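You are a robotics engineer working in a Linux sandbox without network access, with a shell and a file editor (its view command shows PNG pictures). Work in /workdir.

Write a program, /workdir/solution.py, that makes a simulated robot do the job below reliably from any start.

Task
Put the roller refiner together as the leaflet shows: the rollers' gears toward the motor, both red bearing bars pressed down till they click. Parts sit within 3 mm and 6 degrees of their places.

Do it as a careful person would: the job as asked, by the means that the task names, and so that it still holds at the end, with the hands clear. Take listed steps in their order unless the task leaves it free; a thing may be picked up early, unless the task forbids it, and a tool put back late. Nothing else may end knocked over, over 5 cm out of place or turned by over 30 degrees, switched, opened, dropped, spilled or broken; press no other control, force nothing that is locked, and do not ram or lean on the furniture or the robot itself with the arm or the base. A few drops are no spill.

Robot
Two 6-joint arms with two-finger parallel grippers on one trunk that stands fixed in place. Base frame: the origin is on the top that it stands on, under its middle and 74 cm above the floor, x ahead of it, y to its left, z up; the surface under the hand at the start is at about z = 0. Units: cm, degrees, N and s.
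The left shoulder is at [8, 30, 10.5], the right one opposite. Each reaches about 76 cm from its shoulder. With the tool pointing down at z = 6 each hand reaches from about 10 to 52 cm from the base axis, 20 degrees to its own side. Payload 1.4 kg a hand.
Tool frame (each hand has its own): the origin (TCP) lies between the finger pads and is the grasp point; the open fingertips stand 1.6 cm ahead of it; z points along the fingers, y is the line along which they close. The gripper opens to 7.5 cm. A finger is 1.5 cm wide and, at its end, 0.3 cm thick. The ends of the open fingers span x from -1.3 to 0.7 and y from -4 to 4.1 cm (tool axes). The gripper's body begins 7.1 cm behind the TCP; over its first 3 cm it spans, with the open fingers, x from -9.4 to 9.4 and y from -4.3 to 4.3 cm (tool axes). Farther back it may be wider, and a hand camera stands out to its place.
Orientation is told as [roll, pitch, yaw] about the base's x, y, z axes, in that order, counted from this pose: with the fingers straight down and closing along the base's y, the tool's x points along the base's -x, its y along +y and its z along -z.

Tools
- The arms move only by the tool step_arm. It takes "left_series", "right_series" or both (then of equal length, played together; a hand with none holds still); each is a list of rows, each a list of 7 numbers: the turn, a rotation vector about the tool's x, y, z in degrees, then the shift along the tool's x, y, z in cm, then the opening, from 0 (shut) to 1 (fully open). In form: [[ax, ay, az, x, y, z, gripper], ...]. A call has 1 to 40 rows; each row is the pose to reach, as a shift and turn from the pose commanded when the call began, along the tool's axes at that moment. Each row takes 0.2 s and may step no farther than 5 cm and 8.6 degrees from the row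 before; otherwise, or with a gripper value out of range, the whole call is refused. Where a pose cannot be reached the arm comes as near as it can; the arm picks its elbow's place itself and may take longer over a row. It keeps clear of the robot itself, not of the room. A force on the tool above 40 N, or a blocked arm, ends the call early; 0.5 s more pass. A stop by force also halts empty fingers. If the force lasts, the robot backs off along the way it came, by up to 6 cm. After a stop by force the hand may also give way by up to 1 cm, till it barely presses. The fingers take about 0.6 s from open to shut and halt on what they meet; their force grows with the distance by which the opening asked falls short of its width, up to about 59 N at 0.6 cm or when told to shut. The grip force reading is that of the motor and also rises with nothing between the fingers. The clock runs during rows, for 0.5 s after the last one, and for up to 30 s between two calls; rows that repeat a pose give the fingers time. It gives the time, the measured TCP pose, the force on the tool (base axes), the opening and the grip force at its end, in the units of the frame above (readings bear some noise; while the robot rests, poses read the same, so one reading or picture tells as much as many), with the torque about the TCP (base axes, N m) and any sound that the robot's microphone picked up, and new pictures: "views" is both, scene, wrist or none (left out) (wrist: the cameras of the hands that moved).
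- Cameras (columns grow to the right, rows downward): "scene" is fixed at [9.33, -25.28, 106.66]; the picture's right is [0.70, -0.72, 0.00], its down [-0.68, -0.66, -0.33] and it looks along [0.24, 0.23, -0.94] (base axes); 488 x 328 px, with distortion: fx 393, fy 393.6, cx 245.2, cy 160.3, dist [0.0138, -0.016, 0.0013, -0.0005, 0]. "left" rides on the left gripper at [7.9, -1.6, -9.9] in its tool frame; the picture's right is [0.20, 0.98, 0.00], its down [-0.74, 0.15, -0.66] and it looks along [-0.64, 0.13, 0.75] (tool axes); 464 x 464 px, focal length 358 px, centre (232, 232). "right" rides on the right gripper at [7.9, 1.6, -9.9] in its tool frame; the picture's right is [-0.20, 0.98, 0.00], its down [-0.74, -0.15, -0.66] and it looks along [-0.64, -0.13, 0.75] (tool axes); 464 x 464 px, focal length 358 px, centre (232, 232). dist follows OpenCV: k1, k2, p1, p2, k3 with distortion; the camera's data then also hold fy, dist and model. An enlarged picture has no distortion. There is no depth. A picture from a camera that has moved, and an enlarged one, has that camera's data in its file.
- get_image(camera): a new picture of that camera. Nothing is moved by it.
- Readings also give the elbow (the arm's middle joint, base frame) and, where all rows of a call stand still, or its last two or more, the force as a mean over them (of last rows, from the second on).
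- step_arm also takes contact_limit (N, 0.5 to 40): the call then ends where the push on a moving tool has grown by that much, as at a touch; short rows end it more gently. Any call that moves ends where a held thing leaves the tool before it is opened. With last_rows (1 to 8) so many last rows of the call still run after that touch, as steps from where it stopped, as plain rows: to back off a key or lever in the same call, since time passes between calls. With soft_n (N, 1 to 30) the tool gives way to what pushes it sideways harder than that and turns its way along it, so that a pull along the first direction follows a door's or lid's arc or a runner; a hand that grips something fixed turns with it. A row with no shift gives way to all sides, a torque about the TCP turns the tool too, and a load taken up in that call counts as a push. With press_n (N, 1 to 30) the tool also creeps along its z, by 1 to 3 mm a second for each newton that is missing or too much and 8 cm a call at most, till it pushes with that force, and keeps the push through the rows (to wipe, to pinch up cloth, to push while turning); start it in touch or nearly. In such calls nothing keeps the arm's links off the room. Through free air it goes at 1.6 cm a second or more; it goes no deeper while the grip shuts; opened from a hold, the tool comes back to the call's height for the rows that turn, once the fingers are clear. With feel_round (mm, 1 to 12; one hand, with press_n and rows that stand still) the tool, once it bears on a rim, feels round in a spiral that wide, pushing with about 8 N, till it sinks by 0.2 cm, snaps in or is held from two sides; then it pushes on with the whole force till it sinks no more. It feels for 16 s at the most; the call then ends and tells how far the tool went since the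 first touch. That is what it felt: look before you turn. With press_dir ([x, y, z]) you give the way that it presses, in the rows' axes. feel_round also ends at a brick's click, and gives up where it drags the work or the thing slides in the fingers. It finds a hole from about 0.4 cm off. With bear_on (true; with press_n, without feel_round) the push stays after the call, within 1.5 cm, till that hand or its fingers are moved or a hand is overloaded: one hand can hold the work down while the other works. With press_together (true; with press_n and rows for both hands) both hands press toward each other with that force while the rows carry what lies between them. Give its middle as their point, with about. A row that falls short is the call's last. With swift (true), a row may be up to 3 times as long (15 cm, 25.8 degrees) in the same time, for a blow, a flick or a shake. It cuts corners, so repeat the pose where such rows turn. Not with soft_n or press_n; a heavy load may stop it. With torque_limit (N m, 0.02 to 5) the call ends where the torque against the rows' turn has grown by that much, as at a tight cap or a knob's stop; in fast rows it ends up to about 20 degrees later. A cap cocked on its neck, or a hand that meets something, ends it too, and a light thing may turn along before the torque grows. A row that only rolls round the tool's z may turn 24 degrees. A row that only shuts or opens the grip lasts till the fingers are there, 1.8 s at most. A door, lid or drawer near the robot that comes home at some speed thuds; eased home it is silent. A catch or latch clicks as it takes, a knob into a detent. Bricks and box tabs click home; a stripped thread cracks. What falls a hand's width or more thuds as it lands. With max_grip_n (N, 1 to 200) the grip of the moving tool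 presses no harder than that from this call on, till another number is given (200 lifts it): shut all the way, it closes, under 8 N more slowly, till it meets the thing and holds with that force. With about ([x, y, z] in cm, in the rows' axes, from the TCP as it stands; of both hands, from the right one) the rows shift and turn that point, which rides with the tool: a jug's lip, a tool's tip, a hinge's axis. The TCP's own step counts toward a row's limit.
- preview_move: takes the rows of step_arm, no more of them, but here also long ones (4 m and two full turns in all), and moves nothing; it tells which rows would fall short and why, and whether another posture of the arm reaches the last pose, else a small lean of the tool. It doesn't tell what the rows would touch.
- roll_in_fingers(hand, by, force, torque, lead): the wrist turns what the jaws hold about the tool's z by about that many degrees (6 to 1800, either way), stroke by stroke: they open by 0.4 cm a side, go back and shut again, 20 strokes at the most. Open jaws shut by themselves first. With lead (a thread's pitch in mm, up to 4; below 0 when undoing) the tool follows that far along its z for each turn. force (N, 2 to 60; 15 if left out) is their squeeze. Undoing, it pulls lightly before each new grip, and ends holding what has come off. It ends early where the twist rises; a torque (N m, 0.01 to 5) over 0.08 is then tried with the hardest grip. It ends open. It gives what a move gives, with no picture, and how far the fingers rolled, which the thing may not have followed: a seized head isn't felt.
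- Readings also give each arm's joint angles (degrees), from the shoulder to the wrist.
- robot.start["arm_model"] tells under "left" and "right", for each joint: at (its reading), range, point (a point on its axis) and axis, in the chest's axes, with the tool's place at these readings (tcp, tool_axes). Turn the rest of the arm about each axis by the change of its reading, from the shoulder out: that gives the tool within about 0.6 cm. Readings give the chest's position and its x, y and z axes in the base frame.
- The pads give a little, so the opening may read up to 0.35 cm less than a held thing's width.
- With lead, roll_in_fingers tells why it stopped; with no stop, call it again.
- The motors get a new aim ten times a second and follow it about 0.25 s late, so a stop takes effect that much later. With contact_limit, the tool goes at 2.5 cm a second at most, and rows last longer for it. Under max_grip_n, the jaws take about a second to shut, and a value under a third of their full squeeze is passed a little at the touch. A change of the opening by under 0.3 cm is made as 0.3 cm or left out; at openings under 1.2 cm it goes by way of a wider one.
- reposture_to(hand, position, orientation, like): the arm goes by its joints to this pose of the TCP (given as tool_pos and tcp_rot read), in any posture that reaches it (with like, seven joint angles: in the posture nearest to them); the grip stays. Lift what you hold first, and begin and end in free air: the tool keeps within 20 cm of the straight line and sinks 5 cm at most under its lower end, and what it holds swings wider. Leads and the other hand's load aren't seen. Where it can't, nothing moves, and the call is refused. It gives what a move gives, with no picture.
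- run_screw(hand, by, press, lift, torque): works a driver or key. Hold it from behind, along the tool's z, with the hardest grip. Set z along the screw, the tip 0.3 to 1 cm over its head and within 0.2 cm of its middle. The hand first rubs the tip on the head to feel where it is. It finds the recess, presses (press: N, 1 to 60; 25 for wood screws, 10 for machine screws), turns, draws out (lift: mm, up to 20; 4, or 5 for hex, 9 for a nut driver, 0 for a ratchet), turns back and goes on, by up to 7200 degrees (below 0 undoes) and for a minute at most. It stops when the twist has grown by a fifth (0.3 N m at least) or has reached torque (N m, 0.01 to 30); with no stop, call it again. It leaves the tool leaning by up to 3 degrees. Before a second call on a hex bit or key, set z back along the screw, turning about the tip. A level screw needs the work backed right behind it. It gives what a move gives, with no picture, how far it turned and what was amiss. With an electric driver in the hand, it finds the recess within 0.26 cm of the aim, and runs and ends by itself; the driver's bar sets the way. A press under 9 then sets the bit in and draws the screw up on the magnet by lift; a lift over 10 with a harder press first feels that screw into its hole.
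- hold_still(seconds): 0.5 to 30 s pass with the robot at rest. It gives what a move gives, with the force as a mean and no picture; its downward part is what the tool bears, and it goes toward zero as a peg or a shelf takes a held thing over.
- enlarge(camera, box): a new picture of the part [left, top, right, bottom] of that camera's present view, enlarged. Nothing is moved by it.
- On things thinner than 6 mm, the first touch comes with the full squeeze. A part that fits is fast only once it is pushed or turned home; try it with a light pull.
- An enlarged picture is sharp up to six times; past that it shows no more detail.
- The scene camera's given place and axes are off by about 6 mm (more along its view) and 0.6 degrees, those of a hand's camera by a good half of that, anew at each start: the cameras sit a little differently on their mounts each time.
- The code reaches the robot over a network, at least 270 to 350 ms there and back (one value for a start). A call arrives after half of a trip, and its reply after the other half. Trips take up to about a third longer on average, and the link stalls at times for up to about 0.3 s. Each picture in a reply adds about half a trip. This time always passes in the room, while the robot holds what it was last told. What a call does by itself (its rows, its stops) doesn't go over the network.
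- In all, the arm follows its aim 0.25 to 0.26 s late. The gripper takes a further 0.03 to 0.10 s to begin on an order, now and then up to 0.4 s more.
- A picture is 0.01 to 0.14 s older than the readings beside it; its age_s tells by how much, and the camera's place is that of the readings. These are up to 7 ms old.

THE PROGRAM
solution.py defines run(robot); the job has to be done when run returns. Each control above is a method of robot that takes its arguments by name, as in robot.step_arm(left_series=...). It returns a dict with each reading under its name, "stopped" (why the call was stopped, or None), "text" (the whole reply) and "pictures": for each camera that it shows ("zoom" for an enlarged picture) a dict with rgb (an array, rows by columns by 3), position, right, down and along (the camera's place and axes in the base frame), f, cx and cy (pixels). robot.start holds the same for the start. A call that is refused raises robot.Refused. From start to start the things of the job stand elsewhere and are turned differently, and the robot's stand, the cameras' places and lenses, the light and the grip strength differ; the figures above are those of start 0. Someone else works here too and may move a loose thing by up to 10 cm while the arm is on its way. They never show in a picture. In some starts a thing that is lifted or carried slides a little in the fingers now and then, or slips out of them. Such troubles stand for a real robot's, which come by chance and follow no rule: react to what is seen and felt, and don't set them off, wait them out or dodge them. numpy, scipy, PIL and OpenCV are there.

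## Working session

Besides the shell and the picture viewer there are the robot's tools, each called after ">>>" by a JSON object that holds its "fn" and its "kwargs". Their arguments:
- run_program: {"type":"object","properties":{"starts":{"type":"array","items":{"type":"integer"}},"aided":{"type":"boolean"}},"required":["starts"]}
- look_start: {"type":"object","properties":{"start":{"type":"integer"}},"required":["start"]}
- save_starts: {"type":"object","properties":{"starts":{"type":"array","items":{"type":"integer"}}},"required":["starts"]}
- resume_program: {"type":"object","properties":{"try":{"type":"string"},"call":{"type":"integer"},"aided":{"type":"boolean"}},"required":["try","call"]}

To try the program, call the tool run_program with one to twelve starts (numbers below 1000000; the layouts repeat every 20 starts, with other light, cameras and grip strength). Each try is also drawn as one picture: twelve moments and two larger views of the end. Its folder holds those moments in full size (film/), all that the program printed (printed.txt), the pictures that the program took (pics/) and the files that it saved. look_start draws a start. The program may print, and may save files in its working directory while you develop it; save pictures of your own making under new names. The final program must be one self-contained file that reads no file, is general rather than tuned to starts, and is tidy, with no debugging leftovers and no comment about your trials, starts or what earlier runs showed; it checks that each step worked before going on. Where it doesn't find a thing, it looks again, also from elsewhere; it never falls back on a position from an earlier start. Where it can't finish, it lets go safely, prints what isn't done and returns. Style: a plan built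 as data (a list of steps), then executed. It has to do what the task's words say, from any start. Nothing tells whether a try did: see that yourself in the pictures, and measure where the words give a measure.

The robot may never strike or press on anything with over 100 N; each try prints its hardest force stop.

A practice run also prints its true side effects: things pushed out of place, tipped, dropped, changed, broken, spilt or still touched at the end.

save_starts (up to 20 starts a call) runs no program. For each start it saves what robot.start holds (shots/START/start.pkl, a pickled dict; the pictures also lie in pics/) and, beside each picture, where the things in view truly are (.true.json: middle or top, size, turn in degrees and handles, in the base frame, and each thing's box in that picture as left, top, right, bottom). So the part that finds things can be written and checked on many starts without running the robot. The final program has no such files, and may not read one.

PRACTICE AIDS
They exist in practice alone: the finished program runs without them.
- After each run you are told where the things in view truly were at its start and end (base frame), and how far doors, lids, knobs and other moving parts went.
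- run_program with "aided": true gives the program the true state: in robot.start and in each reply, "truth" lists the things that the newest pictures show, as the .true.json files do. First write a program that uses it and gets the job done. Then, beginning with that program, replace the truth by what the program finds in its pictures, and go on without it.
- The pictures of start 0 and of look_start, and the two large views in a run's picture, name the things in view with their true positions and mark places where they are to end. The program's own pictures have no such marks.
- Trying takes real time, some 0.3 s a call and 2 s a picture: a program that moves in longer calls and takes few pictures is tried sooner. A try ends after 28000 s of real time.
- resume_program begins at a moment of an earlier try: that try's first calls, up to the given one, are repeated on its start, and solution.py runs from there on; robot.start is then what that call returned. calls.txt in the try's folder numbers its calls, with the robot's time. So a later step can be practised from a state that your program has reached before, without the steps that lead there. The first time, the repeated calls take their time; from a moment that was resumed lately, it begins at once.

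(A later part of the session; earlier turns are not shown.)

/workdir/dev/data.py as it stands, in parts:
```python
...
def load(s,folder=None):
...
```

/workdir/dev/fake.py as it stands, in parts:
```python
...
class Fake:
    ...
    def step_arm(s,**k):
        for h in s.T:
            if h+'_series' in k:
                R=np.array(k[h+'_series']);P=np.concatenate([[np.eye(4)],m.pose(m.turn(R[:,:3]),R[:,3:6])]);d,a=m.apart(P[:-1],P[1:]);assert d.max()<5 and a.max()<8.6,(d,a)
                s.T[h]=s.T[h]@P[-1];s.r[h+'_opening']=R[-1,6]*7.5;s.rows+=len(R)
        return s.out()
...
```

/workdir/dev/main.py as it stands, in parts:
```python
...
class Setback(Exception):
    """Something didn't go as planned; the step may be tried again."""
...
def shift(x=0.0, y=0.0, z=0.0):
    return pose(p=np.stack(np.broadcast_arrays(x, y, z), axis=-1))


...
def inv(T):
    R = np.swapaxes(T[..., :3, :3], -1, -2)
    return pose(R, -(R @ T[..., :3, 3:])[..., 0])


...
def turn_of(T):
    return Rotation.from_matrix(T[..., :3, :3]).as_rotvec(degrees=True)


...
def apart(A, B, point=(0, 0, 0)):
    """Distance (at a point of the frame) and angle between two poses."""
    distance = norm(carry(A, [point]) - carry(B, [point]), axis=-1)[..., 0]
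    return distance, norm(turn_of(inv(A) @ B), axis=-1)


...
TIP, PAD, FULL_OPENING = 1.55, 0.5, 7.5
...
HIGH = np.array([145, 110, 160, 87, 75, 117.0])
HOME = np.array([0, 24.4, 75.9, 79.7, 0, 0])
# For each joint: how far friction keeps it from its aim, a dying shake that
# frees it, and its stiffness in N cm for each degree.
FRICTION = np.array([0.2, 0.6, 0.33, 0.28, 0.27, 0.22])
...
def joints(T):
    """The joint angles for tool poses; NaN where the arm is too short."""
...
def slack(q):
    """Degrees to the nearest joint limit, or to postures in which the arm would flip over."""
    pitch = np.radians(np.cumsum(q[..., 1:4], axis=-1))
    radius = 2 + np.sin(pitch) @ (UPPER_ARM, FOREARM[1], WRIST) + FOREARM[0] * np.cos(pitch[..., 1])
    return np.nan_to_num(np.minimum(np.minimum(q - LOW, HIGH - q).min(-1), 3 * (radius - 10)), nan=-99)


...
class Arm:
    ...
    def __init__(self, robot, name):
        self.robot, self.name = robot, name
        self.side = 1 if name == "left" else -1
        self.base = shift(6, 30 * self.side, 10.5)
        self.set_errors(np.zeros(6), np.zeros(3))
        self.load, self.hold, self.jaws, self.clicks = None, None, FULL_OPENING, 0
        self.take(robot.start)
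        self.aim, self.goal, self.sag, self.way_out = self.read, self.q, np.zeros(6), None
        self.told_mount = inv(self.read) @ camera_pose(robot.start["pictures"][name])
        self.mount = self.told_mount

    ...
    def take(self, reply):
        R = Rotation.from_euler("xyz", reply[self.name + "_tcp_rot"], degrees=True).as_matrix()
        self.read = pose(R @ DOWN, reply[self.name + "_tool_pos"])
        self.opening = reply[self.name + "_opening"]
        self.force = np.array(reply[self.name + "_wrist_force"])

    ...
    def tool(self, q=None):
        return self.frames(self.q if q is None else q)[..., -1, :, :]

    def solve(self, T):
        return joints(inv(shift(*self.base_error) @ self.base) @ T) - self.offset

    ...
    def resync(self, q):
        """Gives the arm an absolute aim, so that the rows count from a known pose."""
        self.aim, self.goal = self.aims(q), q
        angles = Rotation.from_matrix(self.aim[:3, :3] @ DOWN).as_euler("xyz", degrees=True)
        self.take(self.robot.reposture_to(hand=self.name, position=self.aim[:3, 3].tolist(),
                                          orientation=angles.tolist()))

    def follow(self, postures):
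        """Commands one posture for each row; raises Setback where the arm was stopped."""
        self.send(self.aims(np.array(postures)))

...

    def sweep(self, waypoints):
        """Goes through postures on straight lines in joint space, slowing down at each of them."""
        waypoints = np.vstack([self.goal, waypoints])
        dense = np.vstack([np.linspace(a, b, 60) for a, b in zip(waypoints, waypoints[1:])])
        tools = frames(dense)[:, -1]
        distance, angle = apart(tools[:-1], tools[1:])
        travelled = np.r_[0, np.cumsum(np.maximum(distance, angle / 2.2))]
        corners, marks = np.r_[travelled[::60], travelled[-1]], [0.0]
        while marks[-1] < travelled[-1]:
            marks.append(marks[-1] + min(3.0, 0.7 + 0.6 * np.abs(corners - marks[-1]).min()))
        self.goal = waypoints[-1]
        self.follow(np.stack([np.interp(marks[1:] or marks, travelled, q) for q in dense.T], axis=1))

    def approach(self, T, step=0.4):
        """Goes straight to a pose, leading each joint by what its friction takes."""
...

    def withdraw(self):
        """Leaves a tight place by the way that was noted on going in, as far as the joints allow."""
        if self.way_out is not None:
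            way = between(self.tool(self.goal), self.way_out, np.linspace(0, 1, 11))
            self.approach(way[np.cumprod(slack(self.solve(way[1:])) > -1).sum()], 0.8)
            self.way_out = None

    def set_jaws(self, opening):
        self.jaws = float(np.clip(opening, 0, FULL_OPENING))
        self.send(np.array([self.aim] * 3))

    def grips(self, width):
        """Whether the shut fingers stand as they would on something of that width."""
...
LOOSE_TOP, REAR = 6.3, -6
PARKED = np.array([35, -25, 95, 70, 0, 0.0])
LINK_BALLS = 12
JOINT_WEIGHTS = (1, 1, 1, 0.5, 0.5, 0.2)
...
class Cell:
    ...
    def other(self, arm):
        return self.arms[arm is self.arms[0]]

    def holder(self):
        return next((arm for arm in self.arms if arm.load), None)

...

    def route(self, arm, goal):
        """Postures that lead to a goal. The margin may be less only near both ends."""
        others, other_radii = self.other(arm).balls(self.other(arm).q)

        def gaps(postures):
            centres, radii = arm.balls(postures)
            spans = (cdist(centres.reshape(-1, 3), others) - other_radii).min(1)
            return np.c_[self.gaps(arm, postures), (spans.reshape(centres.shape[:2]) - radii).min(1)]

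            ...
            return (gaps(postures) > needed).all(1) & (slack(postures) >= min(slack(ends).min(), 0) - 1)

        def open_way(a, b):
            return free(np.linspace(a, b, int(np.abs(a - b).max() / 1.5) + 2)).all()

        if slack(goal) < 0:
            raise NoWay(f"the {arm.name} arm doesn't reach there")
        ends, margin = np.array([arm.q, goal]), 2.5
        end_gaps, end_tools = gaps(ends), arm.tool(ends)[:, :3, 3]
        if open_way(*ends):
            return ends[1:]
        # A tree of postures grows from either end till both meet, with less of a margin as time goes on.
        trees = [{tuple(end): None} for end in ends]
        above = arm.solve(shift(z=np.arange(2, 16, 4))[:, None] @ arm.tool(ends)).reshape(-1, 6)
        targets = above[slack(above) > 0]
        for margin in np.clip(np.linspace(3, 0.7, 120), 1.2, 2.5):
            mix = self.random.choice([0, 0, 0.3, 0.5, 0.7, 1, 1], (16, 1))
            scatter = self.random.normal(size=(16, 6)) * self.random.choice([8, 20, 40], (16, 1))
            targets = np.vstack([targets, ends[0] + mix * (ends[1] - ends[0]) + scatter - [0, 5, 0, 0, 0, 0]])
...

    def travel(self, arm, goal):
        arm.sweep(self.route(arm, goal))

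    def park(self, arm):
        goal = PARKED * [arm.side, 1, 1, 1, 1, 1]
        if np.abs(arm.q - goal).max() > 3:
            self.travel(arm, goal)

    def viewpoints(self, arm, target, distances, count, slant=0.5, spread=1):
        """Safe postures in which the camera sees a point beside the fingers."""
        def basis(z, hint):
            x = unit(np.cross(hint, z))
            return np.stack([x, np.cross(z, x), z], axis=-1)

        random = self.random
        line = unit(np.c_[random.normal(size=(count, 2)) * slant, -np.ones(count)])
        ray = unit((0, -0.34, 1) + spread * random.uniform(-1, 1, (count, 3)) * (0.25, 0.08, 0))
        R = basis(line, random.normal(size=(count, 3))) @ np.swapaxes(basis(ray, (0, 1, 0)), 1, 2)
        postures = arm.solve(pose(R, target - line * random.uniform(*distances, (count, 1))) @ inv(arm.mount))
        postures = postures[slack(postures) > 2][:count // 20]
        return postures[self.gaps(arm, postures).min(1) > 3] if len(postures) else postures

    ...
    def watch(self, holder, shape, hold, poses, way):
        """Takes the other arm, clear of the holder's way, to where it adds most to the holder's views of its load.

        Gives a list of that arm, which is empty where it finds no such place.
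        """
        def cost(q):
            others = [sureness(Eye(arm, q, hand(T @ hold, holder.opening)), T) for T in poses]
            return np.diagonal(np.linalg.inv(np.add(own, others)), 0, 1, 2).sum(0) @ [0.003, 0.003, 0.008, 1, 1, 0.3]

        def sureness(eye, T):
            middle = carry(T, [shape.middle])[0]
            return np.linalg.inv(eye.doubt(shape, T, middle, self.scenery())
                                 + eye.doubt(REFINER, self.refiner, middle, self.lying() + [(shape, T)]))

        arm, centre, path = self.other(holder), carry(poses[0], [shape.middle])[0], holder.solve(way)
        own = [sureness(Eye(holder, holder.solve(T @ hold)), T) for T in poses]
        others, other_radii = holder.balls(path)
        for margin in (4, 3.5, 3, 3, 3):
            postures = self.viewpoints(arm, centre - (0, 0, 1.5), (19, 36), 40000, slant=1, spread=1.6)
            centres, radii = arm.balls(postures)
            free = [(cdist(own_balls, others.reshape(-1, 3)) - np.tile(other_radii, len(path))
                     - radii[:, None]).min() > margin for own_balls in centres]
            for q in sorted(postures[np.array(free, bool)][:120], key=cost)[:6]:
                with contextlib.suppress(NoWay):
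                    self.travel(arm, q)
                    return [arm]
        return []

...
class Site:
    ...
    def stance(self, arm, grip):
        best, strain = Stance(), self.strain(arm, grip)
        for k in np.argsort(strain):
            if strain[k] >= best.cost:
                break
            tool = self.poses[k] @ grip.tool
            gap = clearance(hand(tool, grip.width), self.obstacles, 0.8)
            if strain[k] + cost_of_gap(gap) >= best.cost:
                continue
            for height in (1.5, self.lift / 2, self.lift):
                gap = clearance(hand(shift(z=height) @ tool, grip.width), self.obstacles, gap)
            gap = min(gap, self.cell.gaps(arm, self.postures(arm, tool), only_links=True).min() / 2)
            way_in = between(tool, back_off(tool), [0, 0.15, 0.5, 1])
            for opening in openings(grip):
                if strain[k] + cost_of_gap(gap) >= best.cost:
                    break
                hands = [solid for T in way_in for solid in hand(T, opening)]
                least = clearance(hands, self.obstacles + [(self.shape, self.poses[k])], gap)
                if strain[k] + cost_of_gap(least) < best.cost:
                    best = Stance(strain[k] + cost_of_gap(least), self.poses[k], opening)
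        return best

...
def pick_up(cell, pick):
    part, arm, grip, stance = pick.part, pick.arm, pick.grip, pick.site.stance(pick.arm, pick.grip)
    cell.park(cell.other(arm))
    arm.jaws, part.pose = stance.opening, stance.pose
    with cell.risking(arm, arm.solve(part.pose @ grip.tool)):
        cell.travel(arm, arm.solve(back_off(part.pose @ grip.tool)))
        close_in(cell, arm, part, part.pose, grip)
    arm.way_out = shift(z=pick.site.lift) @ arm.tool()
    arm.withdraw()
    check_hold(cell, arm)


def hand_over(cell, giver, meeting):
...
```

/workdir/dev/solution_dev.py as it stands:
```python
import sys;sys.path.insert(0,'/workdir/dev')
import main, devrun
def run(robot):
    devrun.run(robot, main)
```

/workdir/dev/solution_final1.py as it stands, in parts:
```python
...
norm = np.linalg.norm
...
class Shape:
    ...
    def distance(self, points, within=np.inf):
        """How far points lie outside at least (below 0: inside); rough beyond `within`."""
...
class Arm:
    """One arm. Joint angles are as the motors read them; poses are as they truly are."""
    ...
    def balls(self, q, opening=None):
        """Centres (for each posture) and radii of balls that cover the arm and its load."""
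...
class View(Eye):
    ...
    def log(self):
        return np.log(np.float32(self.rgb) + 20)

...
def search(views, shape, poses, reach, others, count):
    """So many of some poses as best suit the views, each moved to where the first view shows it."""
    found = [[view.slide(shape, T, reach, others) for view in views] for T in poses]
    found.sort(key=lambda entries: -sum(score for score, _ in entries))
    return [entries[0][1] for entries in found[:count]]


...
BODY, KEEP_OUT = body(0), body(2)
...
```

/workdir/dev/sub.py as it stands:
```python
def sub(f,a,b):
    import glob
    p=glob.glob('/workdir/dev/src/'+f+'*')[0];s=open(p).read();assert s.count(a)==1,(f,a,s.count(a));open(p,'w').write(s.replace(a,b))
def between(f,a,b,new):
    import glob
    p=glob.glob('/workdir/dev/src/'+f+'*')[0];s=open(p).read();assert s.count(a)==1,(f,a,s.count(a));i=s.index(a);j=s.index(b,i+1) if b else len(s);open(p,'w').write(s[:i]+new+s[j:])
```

```bash
cd /workdir && cp dev/solution_final1.py solution.py; cat > tmp/t82.py <<'E'
import pickle,glob,re,numpy as np,main as m,collections
np.set_printoptions(precision=1,suppress=True,linewidth=200)
class Rb:pass
rb=Rb();rb.start=pickle.load(open('runs/032_start315/log.pkl','rb'))['log'][0][2]
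ARMS={n:m.Arm(rb,n) for n in('left','right')}
S=[]
for f in sorted(glob.glob('runs/033_start*/previews.pkl')):
    for d in pickle.load(open(f,'rb')):
        x=re.search(r'\(row (\d+): ([^;]*); short by ([\d.]+) cm and ([\d.]+)',d['text'])
        d['row'],d['why']=(int(x[1])-1,x[2]) if x else (None,'ok');d['short']=x and (float(x[3]),float(x[4]));S.append(d)
def parts(d,Q):
    a=ARMS[d['arm']];b=ARMS['left' if d['arm']=='right' else 'right']
    C,r=a.balls(Q,d['opening']);o,orad=b.balls(d['other'],d['oo'])
    return (m.norm(C[...,None,:]-o,axis=-1)-orad-r[:,None]),(m.BODY.distance(C,15)-r),(m.norm(C[...,m.LINK_BALLS:,None,:]-C[...,None,:4,:],axis=-1)-r[:4]-r[m.LINK_BALLS:,None]),C
if __name__=='__main__':
    print(collections.Counter(d['why'] for d in S))
    for why in set(d['why'] for d in S)-{'ok'}:
        rows=[]
        for d in S:
            if d['why']==why:
                A,B,Cc,C=parts(d,d['P'][d['row']]);k=2+B[2:].argmin()
                rows.append([A.min(),B[2:].min(),Cc.min(),*np.unravel_index(A.argmin(),A.shape),k,*C[k],d['row']])
        rows=np.array(rows);g=rows[:,:3].min(1);print(why,len(rows),'min gap pct',np.percentile(g,[0,10,50,75,90,97,100]))
        print(rows[np.argsort(-g)[:22]])
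E
./py tmp/t82.py
```

```text
Counter({'ok': 1591, 'the arm would meet the other arm': 274, "the arm would meet the robot's body": 225, 'joint 6 at its end (1 is at the shoulder)': 9, 'joint 3 at its end (1 is at the shoulder)': 1})
joint 6 at its end (1 is at the shoulder) 9 min gap pct [-1.1 -1.1 -0.1  0.4  1.9  2.7  3. ]
[[13.4  3.  17.   9.   3.  16.   2.8  0.1 27.  34. ]
 [11.5  1.6 17.4 27.  19.  34.   6.4  2.4 16.  35. ]
 [18.7  0.4  9.4  9.   1.   9.   8.3 -0.5 17.3 36. ]
 [ 4.2 -0.  25.6 21.   2.   7.  -3.7  2.  44.  37. ]
 [14.9 -0.1 10.   7.   1.   9.   8.2 -3.9  7.6 38. ]
 [ 4.9 -0.5 14.4  9.   2.  34.   2.4  4.  11.  37. ]
 [ 5.4 -1.1 23.3 21.  29.   9.  -1.8 -2.5 35.6 39. ]
 [ 5.1 -1.1 23.   9.   3.   7.  -2.8 -2.3 37.9 39. ]
 [15.9 -1.1 13.7  9.   3.  13.   1.1  1.4 20.7 39. ]]
the arm would meet the other arm 274 min gap pct [-1.3 -1.1 -0.7  0.2  0.7  2.5  3.4]
[[ 3.4  7.9 24.5  9.   4.   7.   5.3  4.8 42.2 34. ]
 [ 3.4  9.3 24.2 34.   3.   9.  10.2 10.8 46.  25. ]
 [ 3.4  6.9 23.4  9.   3.  20.   2.  16.8 23.1 33. ]
 [ 3.3  4.  18.7  9.   3.  20.   1.6  7.1 21.9 31. ]
 [ 3.1  8.1 26.4 34.   4.   9.  10.5  9.8 47.2 25. ]
 [ 2.9  5.8 18.  34.   2.   7.   3.  -4.2 42.6 26. ]
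 [ 2.8  7.7 13.4  9.   3.   7.   5.4  5.9 40.9 26. ]
 [ 2.6  5.2 31.5 25.   2.   7.   5.3 -0.1 33.6 30. ]
 [ 2.6  4.1 25.   9.   3.   6.   2.4  1.  38.6 33. ]
 [ 2.4  5.8 19.5  9.   3.  19.  10.5 -3.9 21.2 33. ]
 [ 2.3  5.1 10.7  9.   3.  25.   4.3 -8.6 21.1 30. ]
 [ 2.3 10.  24.4 22.   2.   9.  13.5 12.7 45.3 29. ]
 [ 2.1  5.9 15.6  9.   4.  24.  11.9 19.7 21.7 29. ]
 [ 2.   8.2 20.6 34.   2.   6.   5.6  1.5 42.2 29. ]
 [ 2.   4.9 22.4  9.   3.   7.   4.3  5.1 35.2 32. ]
 [ 1.9  6.9 17.2 34.   2.  20.   9.3  2.8 23.1 27. ]
 [ 1.7  6.7 27.7 29.   1.   7.   5.7 -5.1 37.2 37. ]
 [ 1.4  6.3 24.4  9.   4.   6.   5.1 -2.5 37.4 37. ]
 [ 1.2  5.  21.2 34.   2.   7.   1.8 -5.5 42.1 26. ]
 [ 1.2  4.8 28.6 13.   2.  21.  13.8 22.7 19.7 35. ]
 [ 1.3  1.1 25.7 33.   3.   8.  -0.1 -3.  35.3 33. ]
 [ 1.1  3.9 21.2 13.   2.   6.   2.3  1.6 38.2 37. ]]
the arm would meet the robot's body 225 min gap pct [-1.2 -1.1 -0.5  0.3  1.1  2.2  4.2]
[[ 48.1   4.2   4.6   2.    3.   22.    8.1  40.    5.7  34. ]
 [  5.4   4.   29.6  27.    0.   10.    6.5   8.5  20.3  27. ]
 [ 27.7   3.3   3.1   9.    1.   22.    9.4  20.1   4.8  31. ]
 [ 42.1   3.1   3.7  19.    1.   27.   15.9 -27.1   8.9  34. ]
 [  5.6   3.1  25.4  28.    0.   21.   10.7  21.4   4.6  35. ]
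 [ 47.1   3.    3.2   2.    3.   24.   11.5 -38.1   7.6  32. ]
 [  3.3   2.2  19.   15.    0.   28.    9.3  21.4  10.1  32. ]
 [  6.4   2.2  27.5  34.    0.    8.    9.    3.1  20.2  30. ]
 [ 12.8   2.1   3.2   9.   16.   21.    9.5  20.2   3.6  32. ]
 [  3.    1.8  30.   34.    0.   34.    9.1 -21.7  12.   32. ]
 [  3.7   1.8  22.8   9.    0.    8.   11.3  16.    6.4  33. ]
 [ 34.1   1.8   5.2   7.    0.   21.    8.8  20.1   3.3  32. ]
 [ 21.8   1.8   1.7   9.    1.    9.    9.7  -2.6  18.5  29. ]
 [  4.1   1.7  25.9  34.    0.   20.    5.9   6.2   7.9  25. ]
 [  1.9   1.7  27.   24.    0.   19.    8.5  18.7   4.5  36. ]
 [ 25.9   1.6   5.1   7.    2.    9.    8.7  -6.4  12.2  32. ]
 [  2.4   1.6  22.5  12.    0.   34.   12.2 -23.8  15.1  35. ]
 [ 50.8   3.    1.5   1.    3.   24.    1.6 -43.3   5.4  32. ]
 [ 19.    1.5   5.6   7.   14.   21.    2.2 -18.3   3.   34. ]
 [ 16.5   1.5   5.1   7.   21.   21.   10.5 -22.2   3.   35. ]
 [  2.    1.3  26.3  33.    0.    7.    2.8   4.2  25.8  32. ]
 [  4.1   1.2  26.9  27.    0.   21.    4.2  23.    6.6  29. ]]
joint 3 at its end (1 is at the shoulder) 1 min gap pct [1. 1. 1. 1. 1. 1. 1.]
[[20.5  1.   8.5  7.   1.   9.  10.2  0.  11.5 37. ]]
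```

```bash
cd /workdir && cat > tmp/t83.py <<'E'
from t82 import *
hit=collections.defaultdict(list);ok=collections.defaultdict(list)
for d in S:
    if d['why'].startswith('joint'):continue
    k=d['row'] if d['row'] is not None else 39
    A,B,Cc,C=parts(d,d['P'][k])
    if d['row'] is None:
        if A.min()<B[2:].min():ok['arm',np.unravel_index(A.argmin(),A.shape)[0]].append(A.min())
        else:ok['body',2+B[2:].argmin()].append(B[2:].min())
    elif 'other' in d['why']:hit['arm',np.unravel_index(A.argmin(),A.shape)[0]].append(A.min())
    else:hit['body',2+B[2:].argmin()].append(B[2:].min())
for key in sorted(set(hit)|set(ok)):
    print(key[0],int(key[1]),'ok',len(ok[key]),'hit',len(hit[key]),np.percentile(hit[key],[10,50,90,100]) if hit[key] else '')
for run,i,side in(('032_start315',363,'left'),('032_start315',368,'left'),('032_start395',361,'left'),('032_start415',359,'left'),('032_start315',355,'right')):
    L=pickle.load(open(f'runs/{run}/log.pkl','rb'))['log'];r=L[i][2]
    for a in ARMS.values():a.take(r)
    b=ARMS['left' if side=='right' else 'right'];d=dict(arm=side,opening=ARMS[side].opening,other=b.q,oo=b.opening)
    A,B,Cc,C=parts(d,ARMS[side].q);print(run,i,A.min(),np.unravel_index(A.argmin(),A.shape),B[2:].min(),2+B[2:].argmin(),C[2+B[2:].argmin()],Cc.min(),np.unravel_index(Cc.argmin(),Cc.shape),d['opening'])
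E
./py tmp/t83.py
```

```text
arm 7 ok 0 hit 2 [-1.  -0.6 -0.3 -0.2]
arm 8 ok 0 hit 1 [-1.1 -1.1 -1.1 -1.1]
arm 9 ok 67 hit 71 [-1.1 -0.7  2.1  3.4]
arm 10 ok 0 hit 1 [-0.6 -0.6 -0.6 -0.6]
arm 11 ok 1 hit 0 
arm 12 ok 23 hit 2 [-0.6 -0.4 -0.2 -0.1]
arm 13 ok 14 hit 5 [-0.8 -0.2  1.1  1.2]
arm 14 ok 4 hit 0 
arm 15 ok 1 hit 1 [2.3 2.3 2.3 2.3]
arm 16 ok 15 hit 7 [-1.1 -1.   1.5  2.3]
arm 17 ok 1 hit 0 
arm 18 ok 1 hit 0 
arm 19 ok 9 hit 3 [-0.4  0.5  0.9  1. ]
arm 20 ok 12 hit 2 [-0.6  1.2  3.   3.4]
arm 21 ok 42 hit 19 [-1.2 -0.8  0.4  1. ]
arm 22 ok 43 hit 24 [-1.1 -0.7  0.8  2.3]
arm 23 ok 46 hit 17 [-1.1 -1.   1.1  2.2]
arm 24 ok 36 hit 19 [-1.1 -0.4  1.5  3.9]
arm 25 ok 7 hit 4 [-1.2 -1.1  1.5  2.6]
arm 26 ok 4 hit 3 [-0.4  0.4  3.   3.6]
arm 27 ok 28 hit 5 [-1.1 -1.   0.5  0.8]
arm 28 ok 17 hit 9 [-1.1 -0.2  2.7  3.8]
arm 29 ok 9 hit 6 [-1.1  0.4  1.5  1.7]
arm 30 ok 6 hit 2 [-0.8 -0.7 -0.6 -0.6]
arm 31 ok 8 hit 0 
arm 32 ok 1 hit 3 [-1.1 -1.1 -1.  -1. ]
arm 33 ok 104 hit 35 [-1.1 -0.5  1.   1.5]
arm 34 ok 117 hit 33 [-1.1  0.   2.7  3.4]
body 5 ok 2 hit 3 [-1.  -0.6 -0.4 -0.4]
body 6 ok 33 hit 3 [-1.1 -1.1 -0.2  0. ]
body 7 ok 42 hit 22 [-1.1 -1.  -1.   1.3]
body 8 ok 63 hit 6 [-1.1 -0.8  2.   2.2]
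body 9 ok 118 hit 9 [-1.1 -0.1  1.7  1.8]
body 10 ok 37 hit 4 [-1.1 -1.1  2.5  4. ]
body 11 ok 4 hit 0 
body 12 ok 23 hit 1 [-0.5 -0.5 -0.5 -0.5]
body 13 ok 23 hit 1 [-0.6 -0.6 -0.6 -0.6]
body 14 ok 13 hit 0 
body 15 ok 15 hit 1 [-0.5 -0.5 -0.5 -0.5]
body 16 ok 17 hit 1 [-1. -1. -1. -1.]
body 18 ok 6 hit 0 
body 19 ok 124 hit 32 [-1.   0.3  1.1  1.7]
body 20 ok 124 hit 33 [-1.  -0.1  1.   2.7]
body 21 ok 27 hit 22 [-1.1 -0.2  1.8  3.1]
body 22 ok 32 hit 17 [-1.  -0.2  3.4  4.2]
body 23 ok 27 hit 16 [-1.1 -0.3  0.8  1.2]
body 24 ok 22 hit 15 [-1.  -0.3  2.   3. ]
body 25 ok 10 hit 3 [-0.7  0.8  1.   1. ]
body 26 ok 15 hit 4 [-0.3  0.3  0.8  0.9]
body 27 ok 6 hit 2 [-0.2  1.2  2.7  3.1]
body 28 ok 5 hit 3 [-0.5 -0.   1.8  2.2]
body 29 ok 28 hit 3 [-0.9 -0.2  0.7  1. ]
body 30 ok 25 hit 3 [-0.8  0.2  0.5  0.6]
body 31 ok 6 hit 0 
body 32 ok 10 hit 0 
body 33 ok 60 hit 8 [-0.9 -0.7  0.5  1. ]
body 34 ok 58 hit 13 [-1.  -0.3  1.3  1.8]
032_start315 363 0.8204149847886972 (np.int64(9), np.int64(3)) 3.6039554595947267 23 [  4.8 -19.7  16.5] 24.876771824531705 (np.int64(8), np.int64(3)) 2.5
032_start315 368 1.682827610493968 (np.int64(33), np.int64(2)) 1.7035372734069822 19 [ 2.1 -3.5 21.6] 17.25949375543834 (np.int64(8), np.int64(2)) 3.5
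032_start395 361 0.942689008472267 (np.int64(9), np.int64(3)) 3.809378433227539 20 [-4.2 -8.6 20. ] 23.248138396951 (np.int64(3), np.int64(3)) 2.51
032_start415 359 -0.26232061892304426 (np.int64(9), np.int64(2)) 3.994719314575195 20 [-4.3 -8.8 18. ] 21.988569832527247 (np.int64(3), np.int64(3)) 2.5
032_start315 355 26.91592156817401 (np.int64(9), np.int64(2)) 2.110621452331543 27 [-1.3 -8.5 10.2] 8.180793056170923 (np.int64(8), np.int64(0)) 3.5
```

```bash
cd /workdir && sed -n 1,50p dev/src/10_geometry.py; cat dev/sub.py; cat tmp/t72.py | head -40; cat tmp/t18.py
```

```text
"""Puts the roller refiner together with two arms and their hand cameras.

The job is the list PLAN at the end of this file, in the leaflet's order: pan,
rollers, bearing bars, hopper, chute. Every part has a model of convex solids.
Parts are found by fitting the models' edges to the pictures; a grasp is steered
by the hand's own camera, an insertion by the cameras of both hands. Lengths are
in cm and angles in degrees; a pose is a 4 x 4 matrix.
"""
import contextlib
import copy
import functools
import itertools
from dataclasses import dataclass

import cv2
import numpy as np
from scipy.linalg import eigvalsh
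from scipy.optimize import least_squares
from scipy.spatial import ConvexHull
from scipy.spatial.distance import cdist
from scipy.spatial.transform import Rotation

X, Y, Z = 0, 1, 2
norm = np.linalg.norm


class Setback(Exception):
    """Something didn't go as planned; the step may be tried again."""


class NoWay(Setback):
    """An arm finds no free way to a posture."""


# ---------------------------------------------------------------- geometry

def unit(v):
    return v / (norm(v, axis=-1, keepdims=True) + 1e-12)


def pose(R=np.eye(3), p=(0, 0, 0)):
    R, p = np.asarray(R), np.asarray(p)
    T = np.zeros(np.broadcast_shapes(R.shape[:-2], p.shape[:-1]) + (4, 4))
    T[..., :3, :3], T[..., :3, 3], T[..., 3, 3] = R, p, 1
    return T


def shift(x=0.0, y=0.0, z=0.0):
    return pose(p=np.stack(np.broadcast_arrays(x, y, z), axis=-1))

def sub(f,a,b):
    import glob
    p=glob.glob('/workdir/dev/src/'+f+'*')[0];s=open(p).read();assert s.count(a)==1,(f,a,s.count(a));open(p,'w').write(s.replace(a,b))
def between(f,a,b,new):
    import glob
    p=glob.glob('/workdir/dev/src/'+f+'*')[0];s=open(p).read();assert s.count(a)==1,(f,a,s.count(a));i=s.index(a);j=s.index(b,i+1) if b else len(s);open(p,'w').write(s[:i]+new+s[j:])
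from t71 import *
import t70,types,textwrap,inspect,old_main
which=sys.argv[1]
if which=='old':
    src=textwrap.dedent(inspect.getsource(old_main.Cell.route));g=dict(vars(m),dijkstra=old_main.dijkstra);exec(src,g);m.Cell.route=g['route']
def trial(c,a,goal):
    t=time.time()
    try:
        w=np.vstack([a.q,c.route(a,goal)]);d=np.vstack([np.linspace(p,q,30) for p,q in zip(w,w[1:])]);L=m.norm(np.diff(a.tool(d)[:,:3,3],axis=0),axis=1).sum();return len(w)-1,L,time.time()-t
    except m.NoWay:return 0,0,time.time()-t
res=[]
c,R,part,best=t70.state()
for goal in ([0.2,-21.43,135.46,39.1,-47.77,99.8],[41.86,25.68,76.92,59.21,-37.16,103.98],[30.22,-20.29,107.34,55.38,-4.92,99.]):
    if which!='old':print('315',np.round(trial(c,R,np.array(goal)),1),flush=True)
for i,Q in enumerate(pickle.load(open('tmp/rq1.pkl','rb'))+pickle.load(open('tmp/rq2.pkl','rb'))):
    c,a=restore(Q);r=trial(c,a,Q['goal']);res.append(r)
    if r[0]==0 or r[2]>6:print(i,Q['s'],Q['tag'],Q['T'][:3,3].round(1),np.round(r,1),flush=True)
res=np.array(res);pickle.dump(res,open(f'tmp/rr_{which}.pkl','wb'));ok=res[:,0]>0
print(which,'ok',ok.sum(),'of',len(res),'legs',res[ok,0].mean(),'len',res[ok,1].mean(),'time',res[ok,2].mean(),res[~ok,2].mean())
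from data import *
KN={'refiner roller':m.ROLLER,'bearing bar':m.BAR,'feed hopper':m.HOPPER,'drip pan':m.PAN,'take-off chute':m.CHUTE}
from main import shift,spin,X,Y,Z
SEATS=[x[2] for x in m.PLAN if len(x[2])==2]
def desc(kind,g):
    p=m.carry(g.tool,[(0,0,m.TIP-m.PAD)])[0];return f'g{(kind.grips+kind.more_grips).index(g)} w{g.width} at{p.round(1)} z{g.tool[:3,2].round(1)}'
def setup(s):
    import os
    c,V,C,truth=loadc(s);f=f'tmp/leaf{s}.pkl'
    if not os.path.exists(f):pickle.dump(m.find_leaflet(V+C,c.refiner),open(f,'wb'))
    c.leaflet=(m.LEAFLET,pickle.load(open(f,'rb')))
    c.parts=[m.Part(KN[n],T) for n,T in pickle.load(open(f'tmp/parts{s}.pkl','rb'))]
    return c
lean=lambda T:round(np.degrees(np.arccos(-T[2,2])))
if __name__=='__main__':
  for s in map(int,sys.argv[1:]):
    c=setup(s);print('start',s)
    for kind,seat in SEATS:
      for rep in range(3):
        t=time.time();pk=min((m.plan_pick(c,p,seat) for p in c.parts if p.kind is kind and p.seat is None),key=lambda p:p.cost)
        part=pk.part or [p for p in c.parts if p.kind is kind and p.seat is None][0];site=m.seat_site(c,part,seat)
        if pk.arm is None:print('  ',kind.name,'FAIL');break
        arm,g,st,cost=pk.arm,pk.grip,pk.site.stance(pk.arm,pk.grip),pk.cost;se=site.stance(arm,g)
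        line=f'  {kind.name:6} {arm.name[0]} {cost:.1f} {desc(kind,g)} pick {st.cost:.1f} o{st.opening:.1f} l{lean(st.pose@g.tool)}';part.pose=None
        if se.cost>m.HAND_OVER_COST+12:
            me=m.plan_meeting(c,arm,g,kind,site.options(c.other(arm),kind.grips))
            if me.cost<se.cost:
                line+=f' MEET {me.cost:.1f} {desc(kind,me.grip)}';arm,g=c.other(arm),me.grip;se=site.stance(arm,g)
        arm.load,arm.hold,arm.opening=part,g,g.width
        if se.pose is None:
            fs=m.free_site(c,arm);part.pose=fs.stance(arm,g).pose;print(line,'SETDOWN',part.pose[:3,3],f'{time.time()-t:.1f}s');arm.load=None;arm.opening=7.5;continue
        line+=f' seat {se.cost:.1f} o{se.opening:.1f} l{lean(se.pose@g.tool)} {time.time()-t:.1f}s'
        arm.load=None;arm.opening=7.5;part.seat=seat;part.pose=c.refiner@seat
        if kind is m.BAR:
            site=m.Site(c,part,part.pose);o=min([(cost,a,g) for a in c.arms for cost,g in site.options(a,m.PRESSES)],key=lambda x:x[0],default=None)
            line+=f' PRESS {o[0]:.1f} {o[1].name[0]} l{lean(site.stance(o[1],o[2]).pose@o[2].tool)}' if o else ' NOPRESS'
        print(line,flush=True);break
      part.seat=seat;part.pose=c.refiner@seat
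```

```bash
cd /workdir && PYTHONPATH=$PYTHONPATH:dev python3 - <<'E'
from sub import *
sub('10','import itertools\n','import itertools\nimport re\n')
sub('10','''    """An arm finds no free way to a posture."""
''','''    """An arm finds no free way to a posture."""


class Blocked(NoWay):
    """The robot would hold an arm back from a posture, to keep it clear of itself."""

    def __init__(self, arm, posture):
        super().__init__(f"the {arm.name} arm would come too near the robot itself")
        self.posture = posture
''')
sub('30','''HOME = np.array([0, 24.4, 75.9, 79.7, 0, 0])
''','''HOME = np.array([0, 24.4, 75.9, 79.7, 0, 0])
PARKED = np.array([35, -25, 95, 70, 0, 0.0])
''')
sub('60','PARKED = np.array([35, -25, 95, 70, 0, 0.0])\n','')
sub('30','''        self.base = shift(6, 30 * self.side, 10.5)
''','''        self.base, self.parked = shift(6, 30 * self.side, 10.5), PARKED * [self.side, 1, 1, 1, 1, 1]
''')
between('30','    def follow(self, postures):','    def sweep(','''    def follow(self, postures, preview=False):
        self.send(self.aims(np.array(postures)), preview)

    def send(self, aims, preview=False):
        """Commands a pose for each row; raises Setback where the arm was stopped, or by a preview would be."""
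        before = np.concatenate([[self.aim], aims[:-1]])
        counts = np.int32(np.max(np.array(apart(before, aims)) / [[4.5], [7.5]], axis=0)) + 1
        aims = np.concatenate([between(A, B, np.arange(1, n + 1) / n) for A, B, n in zip(before, aims, counts)])
        for batch in np.split(aims, range(40, len(aims), 40)):
            steps = inv(self.aim) @ batch
            rows = np.c_[turn_of(steps), steps[:, :3, 3], np.full(len(steps), self.jaws / FULL_OPENING)]
            series = {self.name + "_series": rows.tolist()}
            short = preview and re.search(r"fall short: row (\\d+)", self.robot.preview_move(**series)["text"])
            if short:
                self.goal = self.q
                raise Blocked(self, joints(inv(self.base) @ batch[int(short[1]) - 1]))
            reply = self.robot.step_arm(views="none", **series)
            self.take(reply)
            self.clicks += any(line.startswith("heard") and ("snap" in line or "click" in line)
                               for line in reply["text"].splitlines())
            if reply["stopped"] or "out of reach" in reply["text"]:
                self.aim, self.goal = self.read, self.q
                raise Setback(f"the {self.name} arm was stopped: {reply['stopped'] or 'out of reach'}")
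            self.aim = batch[-1]

''')
sub('30','''        self.follow(np.stack([np.interp(marks[1:] or marks, travelled, q) for q in dense.T], axis=1))''',
'''        self.follow(np.stack([np.interp(marks[1:] or marks, travelled, q) for q in dense.T], axis=1), preview=True)''')
between('30','    def withdraw(self):','    def set_jaws(','''    def withdraw(self):
        """Leaves a tight place by the way that was noted on going in, as far as the joints allow.

        Where the arm is stopped, the next try goes half as far.
        """
        if self.way_out is not None:
            way = between(self.tool(self.goal), self.way_out, np.linspace(0, 1, 11))
            self.way_out = way[5]
            self.approach(way[np.cumprod(slack(self.solve(way[1:])) > -1).sum()], 0.8)
            self.way_out = None

''')
between('60','    def route(self, arm, goal):','        def open_way(a, b):','''    def spacing(self, arm, postures, other_postures):
        """For each posture, the least gap to the other arm in any of its postures."""
        (centres, radii), (others, other_radii) = arm.balls(postures), self.other(arm).balls(other_postures)
        spans = cdist(centres.reshape(-1, 3), others.reshape(-1, 3)) - np.resize(other_radii, others.size // 3)
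        return (spans.min(1).reshape(centres.shape[:2]) - radii).min(1)

    def route(self, arm, goal, blocked):
        """Postures that lead to a goal, round some blocked ones. The margin may be less only near both ends."""
        def gaps(postures):
            return np.c_[self.gaps(arm, postures), self.spacing(arm, postures, self.other(arm).q)]

        def free(postures):
            away = cdist(arm.tool(postures)[:, :3, 3], end_tools)
            needed = np.minimum((end_gaps + 0.3 * away[..., None]).min(1), margin) - 0.2
            return ((gaps(postures) > needed).all(1) & (slack(postures) >= min(slack(ends).min(), 0) - 1)
                    & (cdist(postures, blocked, w=JOINT_WEIGHTS) > berths).all(1))

''')
sub('60','''        end_gaps, end_tools = gaps(ends), arm.tool(ends)[:, :3, 3]
''','''        end_gaps, end_tools = gaps(ends), arm.tool(ends)[:, :3, 3]
        berths = np.minimum(0.7 * cdist(ends, blocked, w=JOINT_WEIGHTS).min(0), 15)
''')
between('60','    def travel(self, arm, goal):','    def viewpoints(','''    def travel(self, arm, goal):
        blocked = np.empty((0, 6))
        while len(blocked) < 5:
            try:
                return arm.sweep(self.route(arm, goal, blocked))
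            except Blocked as block:
                blocked = np.vstack([blocked, block.posture])
        raise Blocked(arm, blocked[-1])

    def park(self, arm):
        if np.abs(arm.q - arm.parked).max() > 3:
            self.travel(arm, arm.parked)

''')
between('60','        others, other_radii = holder.balls(path)\n','                with contextlib.suppress(NoWay):','''        for margin in (4, 3.5, 3, 3, 3):
            postures = self.viewpoints(arm, centre - (0, 0, 1.5), (19, 36), 40000, slant=1, spread=1.6)
            for q in sorted(postures[self.spacing(arm, postures, path) > margin][:120], key=cost)[:6]:
''')
sub('70','''            gap = min(gap, self.cell.gaps(arm, self.postures(arm, tool), only_links=True).min() / 2)
''','''            postures = self.postures(arm, tool)
            gap = min(gap, self.cell.gaps(arm, postures, only_links=True).min() / 2,
                      self.cell.spacing(arm, postures, self.cell.other(arm).parked).min() / 2 - 1)
''')
sub('80','''        arm.withdraw()
        arm.resync(arm.q)
''','''        arm.withdraw()
        with contextlib.suppress(cell.robot.Refused):
            arm.resync(arm.q)
''')
E
grep -n "route(\|PARKED" dev/*.py tmp/t7[012].py | grep -v "main\|solution_final" | cut -c1-160
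sed -i 's/c.route(a,goal)/c.route(a,goal,np.empty((0,6)))/' tmp/t72.py
(./py tmp/t72.py new > tmp/o72.txt 2>&1 &) ; sleep 3; time ./py tmp/t18.py 15 2>&1 | tail -30 | cut -c1-200
```

```text
tmp/t70.py:10:    R.read=m.camera_pose(j)@m.inv(R.told_mount);L.read=L.base@m.frames(m.PARKED)[-1]
tmp/t70.py:27:        try:print(c.route(R,me.posture))
tmp/t70.py:31:    try:print(c.route(R,g))
tmp/t71.py:7:    for a in c.arms:a.read=a.base@m.frames(m.PARKED*[a.side,1,1,1,1,1])[-1];a.opening=2.5
tmp/t72.py:9:        w=np.vstack([a.q,c.route(a,goal)]);d=np.vstack([np.linspace(p,q,30) for p,q in zip(w,w[1:])]);L=m.norm(np.diff(a.tool(d)[:,:3,3],axis=0),ax
start 15
  pan    r 6.2 g6 w0.1 at[8.4 0.  1.2] z[ 0.   0.3 -0.9] pick 1.6 o2.5 l20 seat 4.5 o2.5 l20 0.7s
  roller l 0.4 g1 w4 at[0.4 0.  0. ] z[ 0.3  0.  -0.9] pick 0.2 o6.4 l19 seat 0.2 o6.4 l21 1.3s
  roller l 4.0 g11 w4 at[-0.6  0.   0. ] z[ 0.3  0.  -0.9] pick 0.2 o6.4 l20 seat 3.3 o6.4 l48 3.9s
  roller l 1.7 g12 w4 at[-0.6  0.   0. ] z[ 0.  0. -1.] pick 0.0 o6.4 l1 seat 1.2 o6.4 l53 1.9s
  bar    r 11.1 g62 w1.1 at[ 5.8 -0.2  0.6] z[0. 1. 0.] pick 0.6 o3.5 l1 MEET 1.8 g1 w1.2 at[0.  0.  0.6] z[ 0.3  0.  -0.9] seat 0.9 o3.6 l20 3.6s PRESS 0.7 r l20
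  bar    r 16.8 g61 w1.1 at[ 5.8 -0.2  0.6] z[0.3 0.9 0. ] pick 6.2 o3.5 l21 MEET 1.9 g1 w1.2 at[0.  0.  0.6] z[ 0.3  0.  -0.9] seat 0.9 o3.6 l20 2.0s PRESS 0.7 r l20
  hopper r 0.4 g6 w5.4 at[0.  0.  3.4] z[ 0.   0.3 -0.9] pick 0.2 o7.5 l19 seat 0.2 o7.5 l20 0.2s
  chute  r 2.3 g102 w0.2 at[2.3 3.6 0.6] z[-0.3  0.  -0.9] pick 0.7 o2.6 l18 seat 1.4 o2.6 l20 1.0s
real	0m18.299s
user	0m17.907s
sys	0m0.152s
```

```bash
cd /workdir && nproc; for g in "0 1 2 3 4" "5 6 7 8 9" "10 11 12 13" "14 16 17 18"; do (PYTHONPATH=$PYTHONPATH:/workdir/dev OMP_NUM_THREADS=1 python3 tmp/t18.py $g > "tmp/o18_${g%% *}.txt" 2>&1 &) ; done; sleep 200; cat tmp/o72.txt; cat tmp/o18_{0,5,10,14}.txt | awk '/^start/{printf "\n%s %s:",$1,$2;next}{printf " %s:%s%s",$1,$2,$3; if(/FAIL|SETDOWN|NOPRESS/)printf "!!!"}'
```

```text
2
315 [ 5.  47.   0.5]
315 [ 4.  52.9  0.6]
315 [ 4.  36.2  0.4]
/workdir/tmp/t72.py:19: RuntimeWarning: Mean of empty slice.
  print(which,'ok',ok.sum(),'of',len(res),'legs',res[ok,0].mean(),'len',res[ok,1].mean(),'time',res[ok,2].mean(),res[~ok,2].mean())
numpy/_core/_methods.py:144: RuntimeWarning: invalid value encountered in scalar divide
  ret = ret.dtype.type(ret / rcount)
new ok 158 of 158 legs 2.132911392405063 len 42.1273412558766 time 0.16829817959024937 nan

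start 0: pan:l6.1 roller:l0.4 roller:l4.0 roller:l2.1 bar:r13.0 bar:r11.6 hopper:r1.2 chute:r3.4
start 1: pan:r9.1 roller:r0.4 roller:l4.0 roller:l1.7 bar:r0.7 bar:r14.1 hopper:r17.5 chute:r3.3
start 2: pan:r7.3 roller:r0.4 roller:l4.0 roller:l1.9 bar:r14.3 bar:r14.7 hopper:r0.4 chute:r3.7
start 3: pan:l5.7 roller:l0.4 roller:l4.0 roller:l2.1 bar:r13.4 bar:r11.3 hopper:r0.8 chute:r3.9
start 4: pan:r6.4 roller:l0.5 roller:l4.1 roller:l2.1 bar:r1.2 bar:r11.9 hopper:r1.0 chute:r2.6
start 5: pan:l5.9 roller:l0.4 roller:l4.0 roller:l1.9 bar:r11.2 bar:r13.1 hopper:r2.6 chute:r6.3
start 6: pan:l5.9 roller:l0.4 roller:l4.0 roller:l1.7 bar:r11.7 bar:r12.1 hopper:r0.6 chute:r1.2
start 7: pan:l6.6 roller:r0.8 roller:l4.1 roller:l2.2 bar:r1.5 bar:r13.5 hopper:r0.6 chute:r3.8
start 8: pan:l10.7 roller:l0.5 roller:l4.1 roller:l2.0 bar:r13.0 bar:r13.6 hopper:r2.9 chute:r6.4
start 9: pan:r6.1 roller:l0.4 roller:l4.0 roller:l1.8 bar:r1.4 bar:l13.0 hopper:r0.5 chute:r1.6
start 10: pan:r6.3 roller:l0.4 roller:l4.1 roller:l2.2 bar:r14.5 bar:r13.2 hopper:r1.1 chute:r1.1
start 11: pan:r10.8 roller:l0.4 roller:l4.1 roller:l1.7 bar:r15.6 bar:r15.4 hopper:r1.0 chute:r2.0
start 12: pan:l5.9 roller:l0.5 roller:l4.1 roller:l2.2 bar:r4.1 bar:r12.0 hopper:r5.5 chute:r1.8
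start 13: pan:r11.0 roller:l0.4 roller:l4.0 roller:l1.8 bar:r5.7 bar:r14.7 hopper:r2.3 chute:r2.8
start 14: pan:r5.9 roller:r0.4 roller:l4.0 roller:l2.1 bar:r0.7 bar:r39.7!!! bar:l10.6 hopper:r0.4 chute:r5.1
start 16: pan:r6.0 roller:r0.5 roller:l4.0 roller:l2.1 bar:r0.7 bar:r17.4 hopper:r0.4 chute:r4.0
start 17: pan:l16.0 roller:l0.7 roller:l4.1 roller:l2.2 bar:r13.3 bar:r11.0 hopper:r6.7 chute:r39.2!!! chute:r2.1
start 18: pan:l5.9 roller:l0.4 roller:l4.1 roller:l1.7 bar:r1.1 bar:r15.8 hopper:r1.5 chute:r1.9
```

```bash
cd /workdir && grep -h -A7 "start 14\|start 17" tmp/o18_14.txt | grep -i "setdown\|start" | cut -c1-200; grep -h SETDOWN tmp/o18_14.txt | cut -c1-200; grep -H setback runs/030_start31[47]/printed.txt runs/02[4-8]_start*[1357][47]/printed.txt | cut -c1-140 | head -20
```

```text
start 14
  bar    r 39.7 g62 w1.1 at[ 5.8 -0.2  0.6] z[0. 1. 0.] pick 1.0 o2.5 l2 SETDOWN [17.93  0.57  1.5 ] 3.5s
start 17
  bar    r 39.7 g62 w1.1 at[ 5.8 -0.2  0.6] z[0. 1. 0.] pick 1.0 o2.5 l2 SETDOWN [17.93  0.57  1.5 ] 3.5s
  chute  r 39.2 g31 w0.2 at[ 0.3 -3.6  2.3] z[ 0.  0. -1.] pick 0.6 o2.6 l19 SETDOWN [17.04 -0.47  0.23] 2.3s
runs/030_start314/printed.txt:  setback: the bar needs a new grip
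runs/030_start314/printed.txt:  setback: the hopper has slid in the fingers
runs/030_start317/printed.txt:  setback: the right arm was stopped: stopped in row 6 (right hand): the held thing left the tool; the command
runs/030_start317/printed.txt:  setback: the right arm was stopped: stopped in row 10 (right hand): the held thing left the tool; the comman
runs/030_start317/printed.txt:  setback: the chute needs a new gripgrep: runs/02[4-8]_start*[1357][47]/printed.txt: No such file or directory
```

```bash
cd /workdir && ./py -c "import main" && cp dev/solution_dev.py solution.py && cp -r dev/src dev/src_ctx11b
```

```text
(no output)
```

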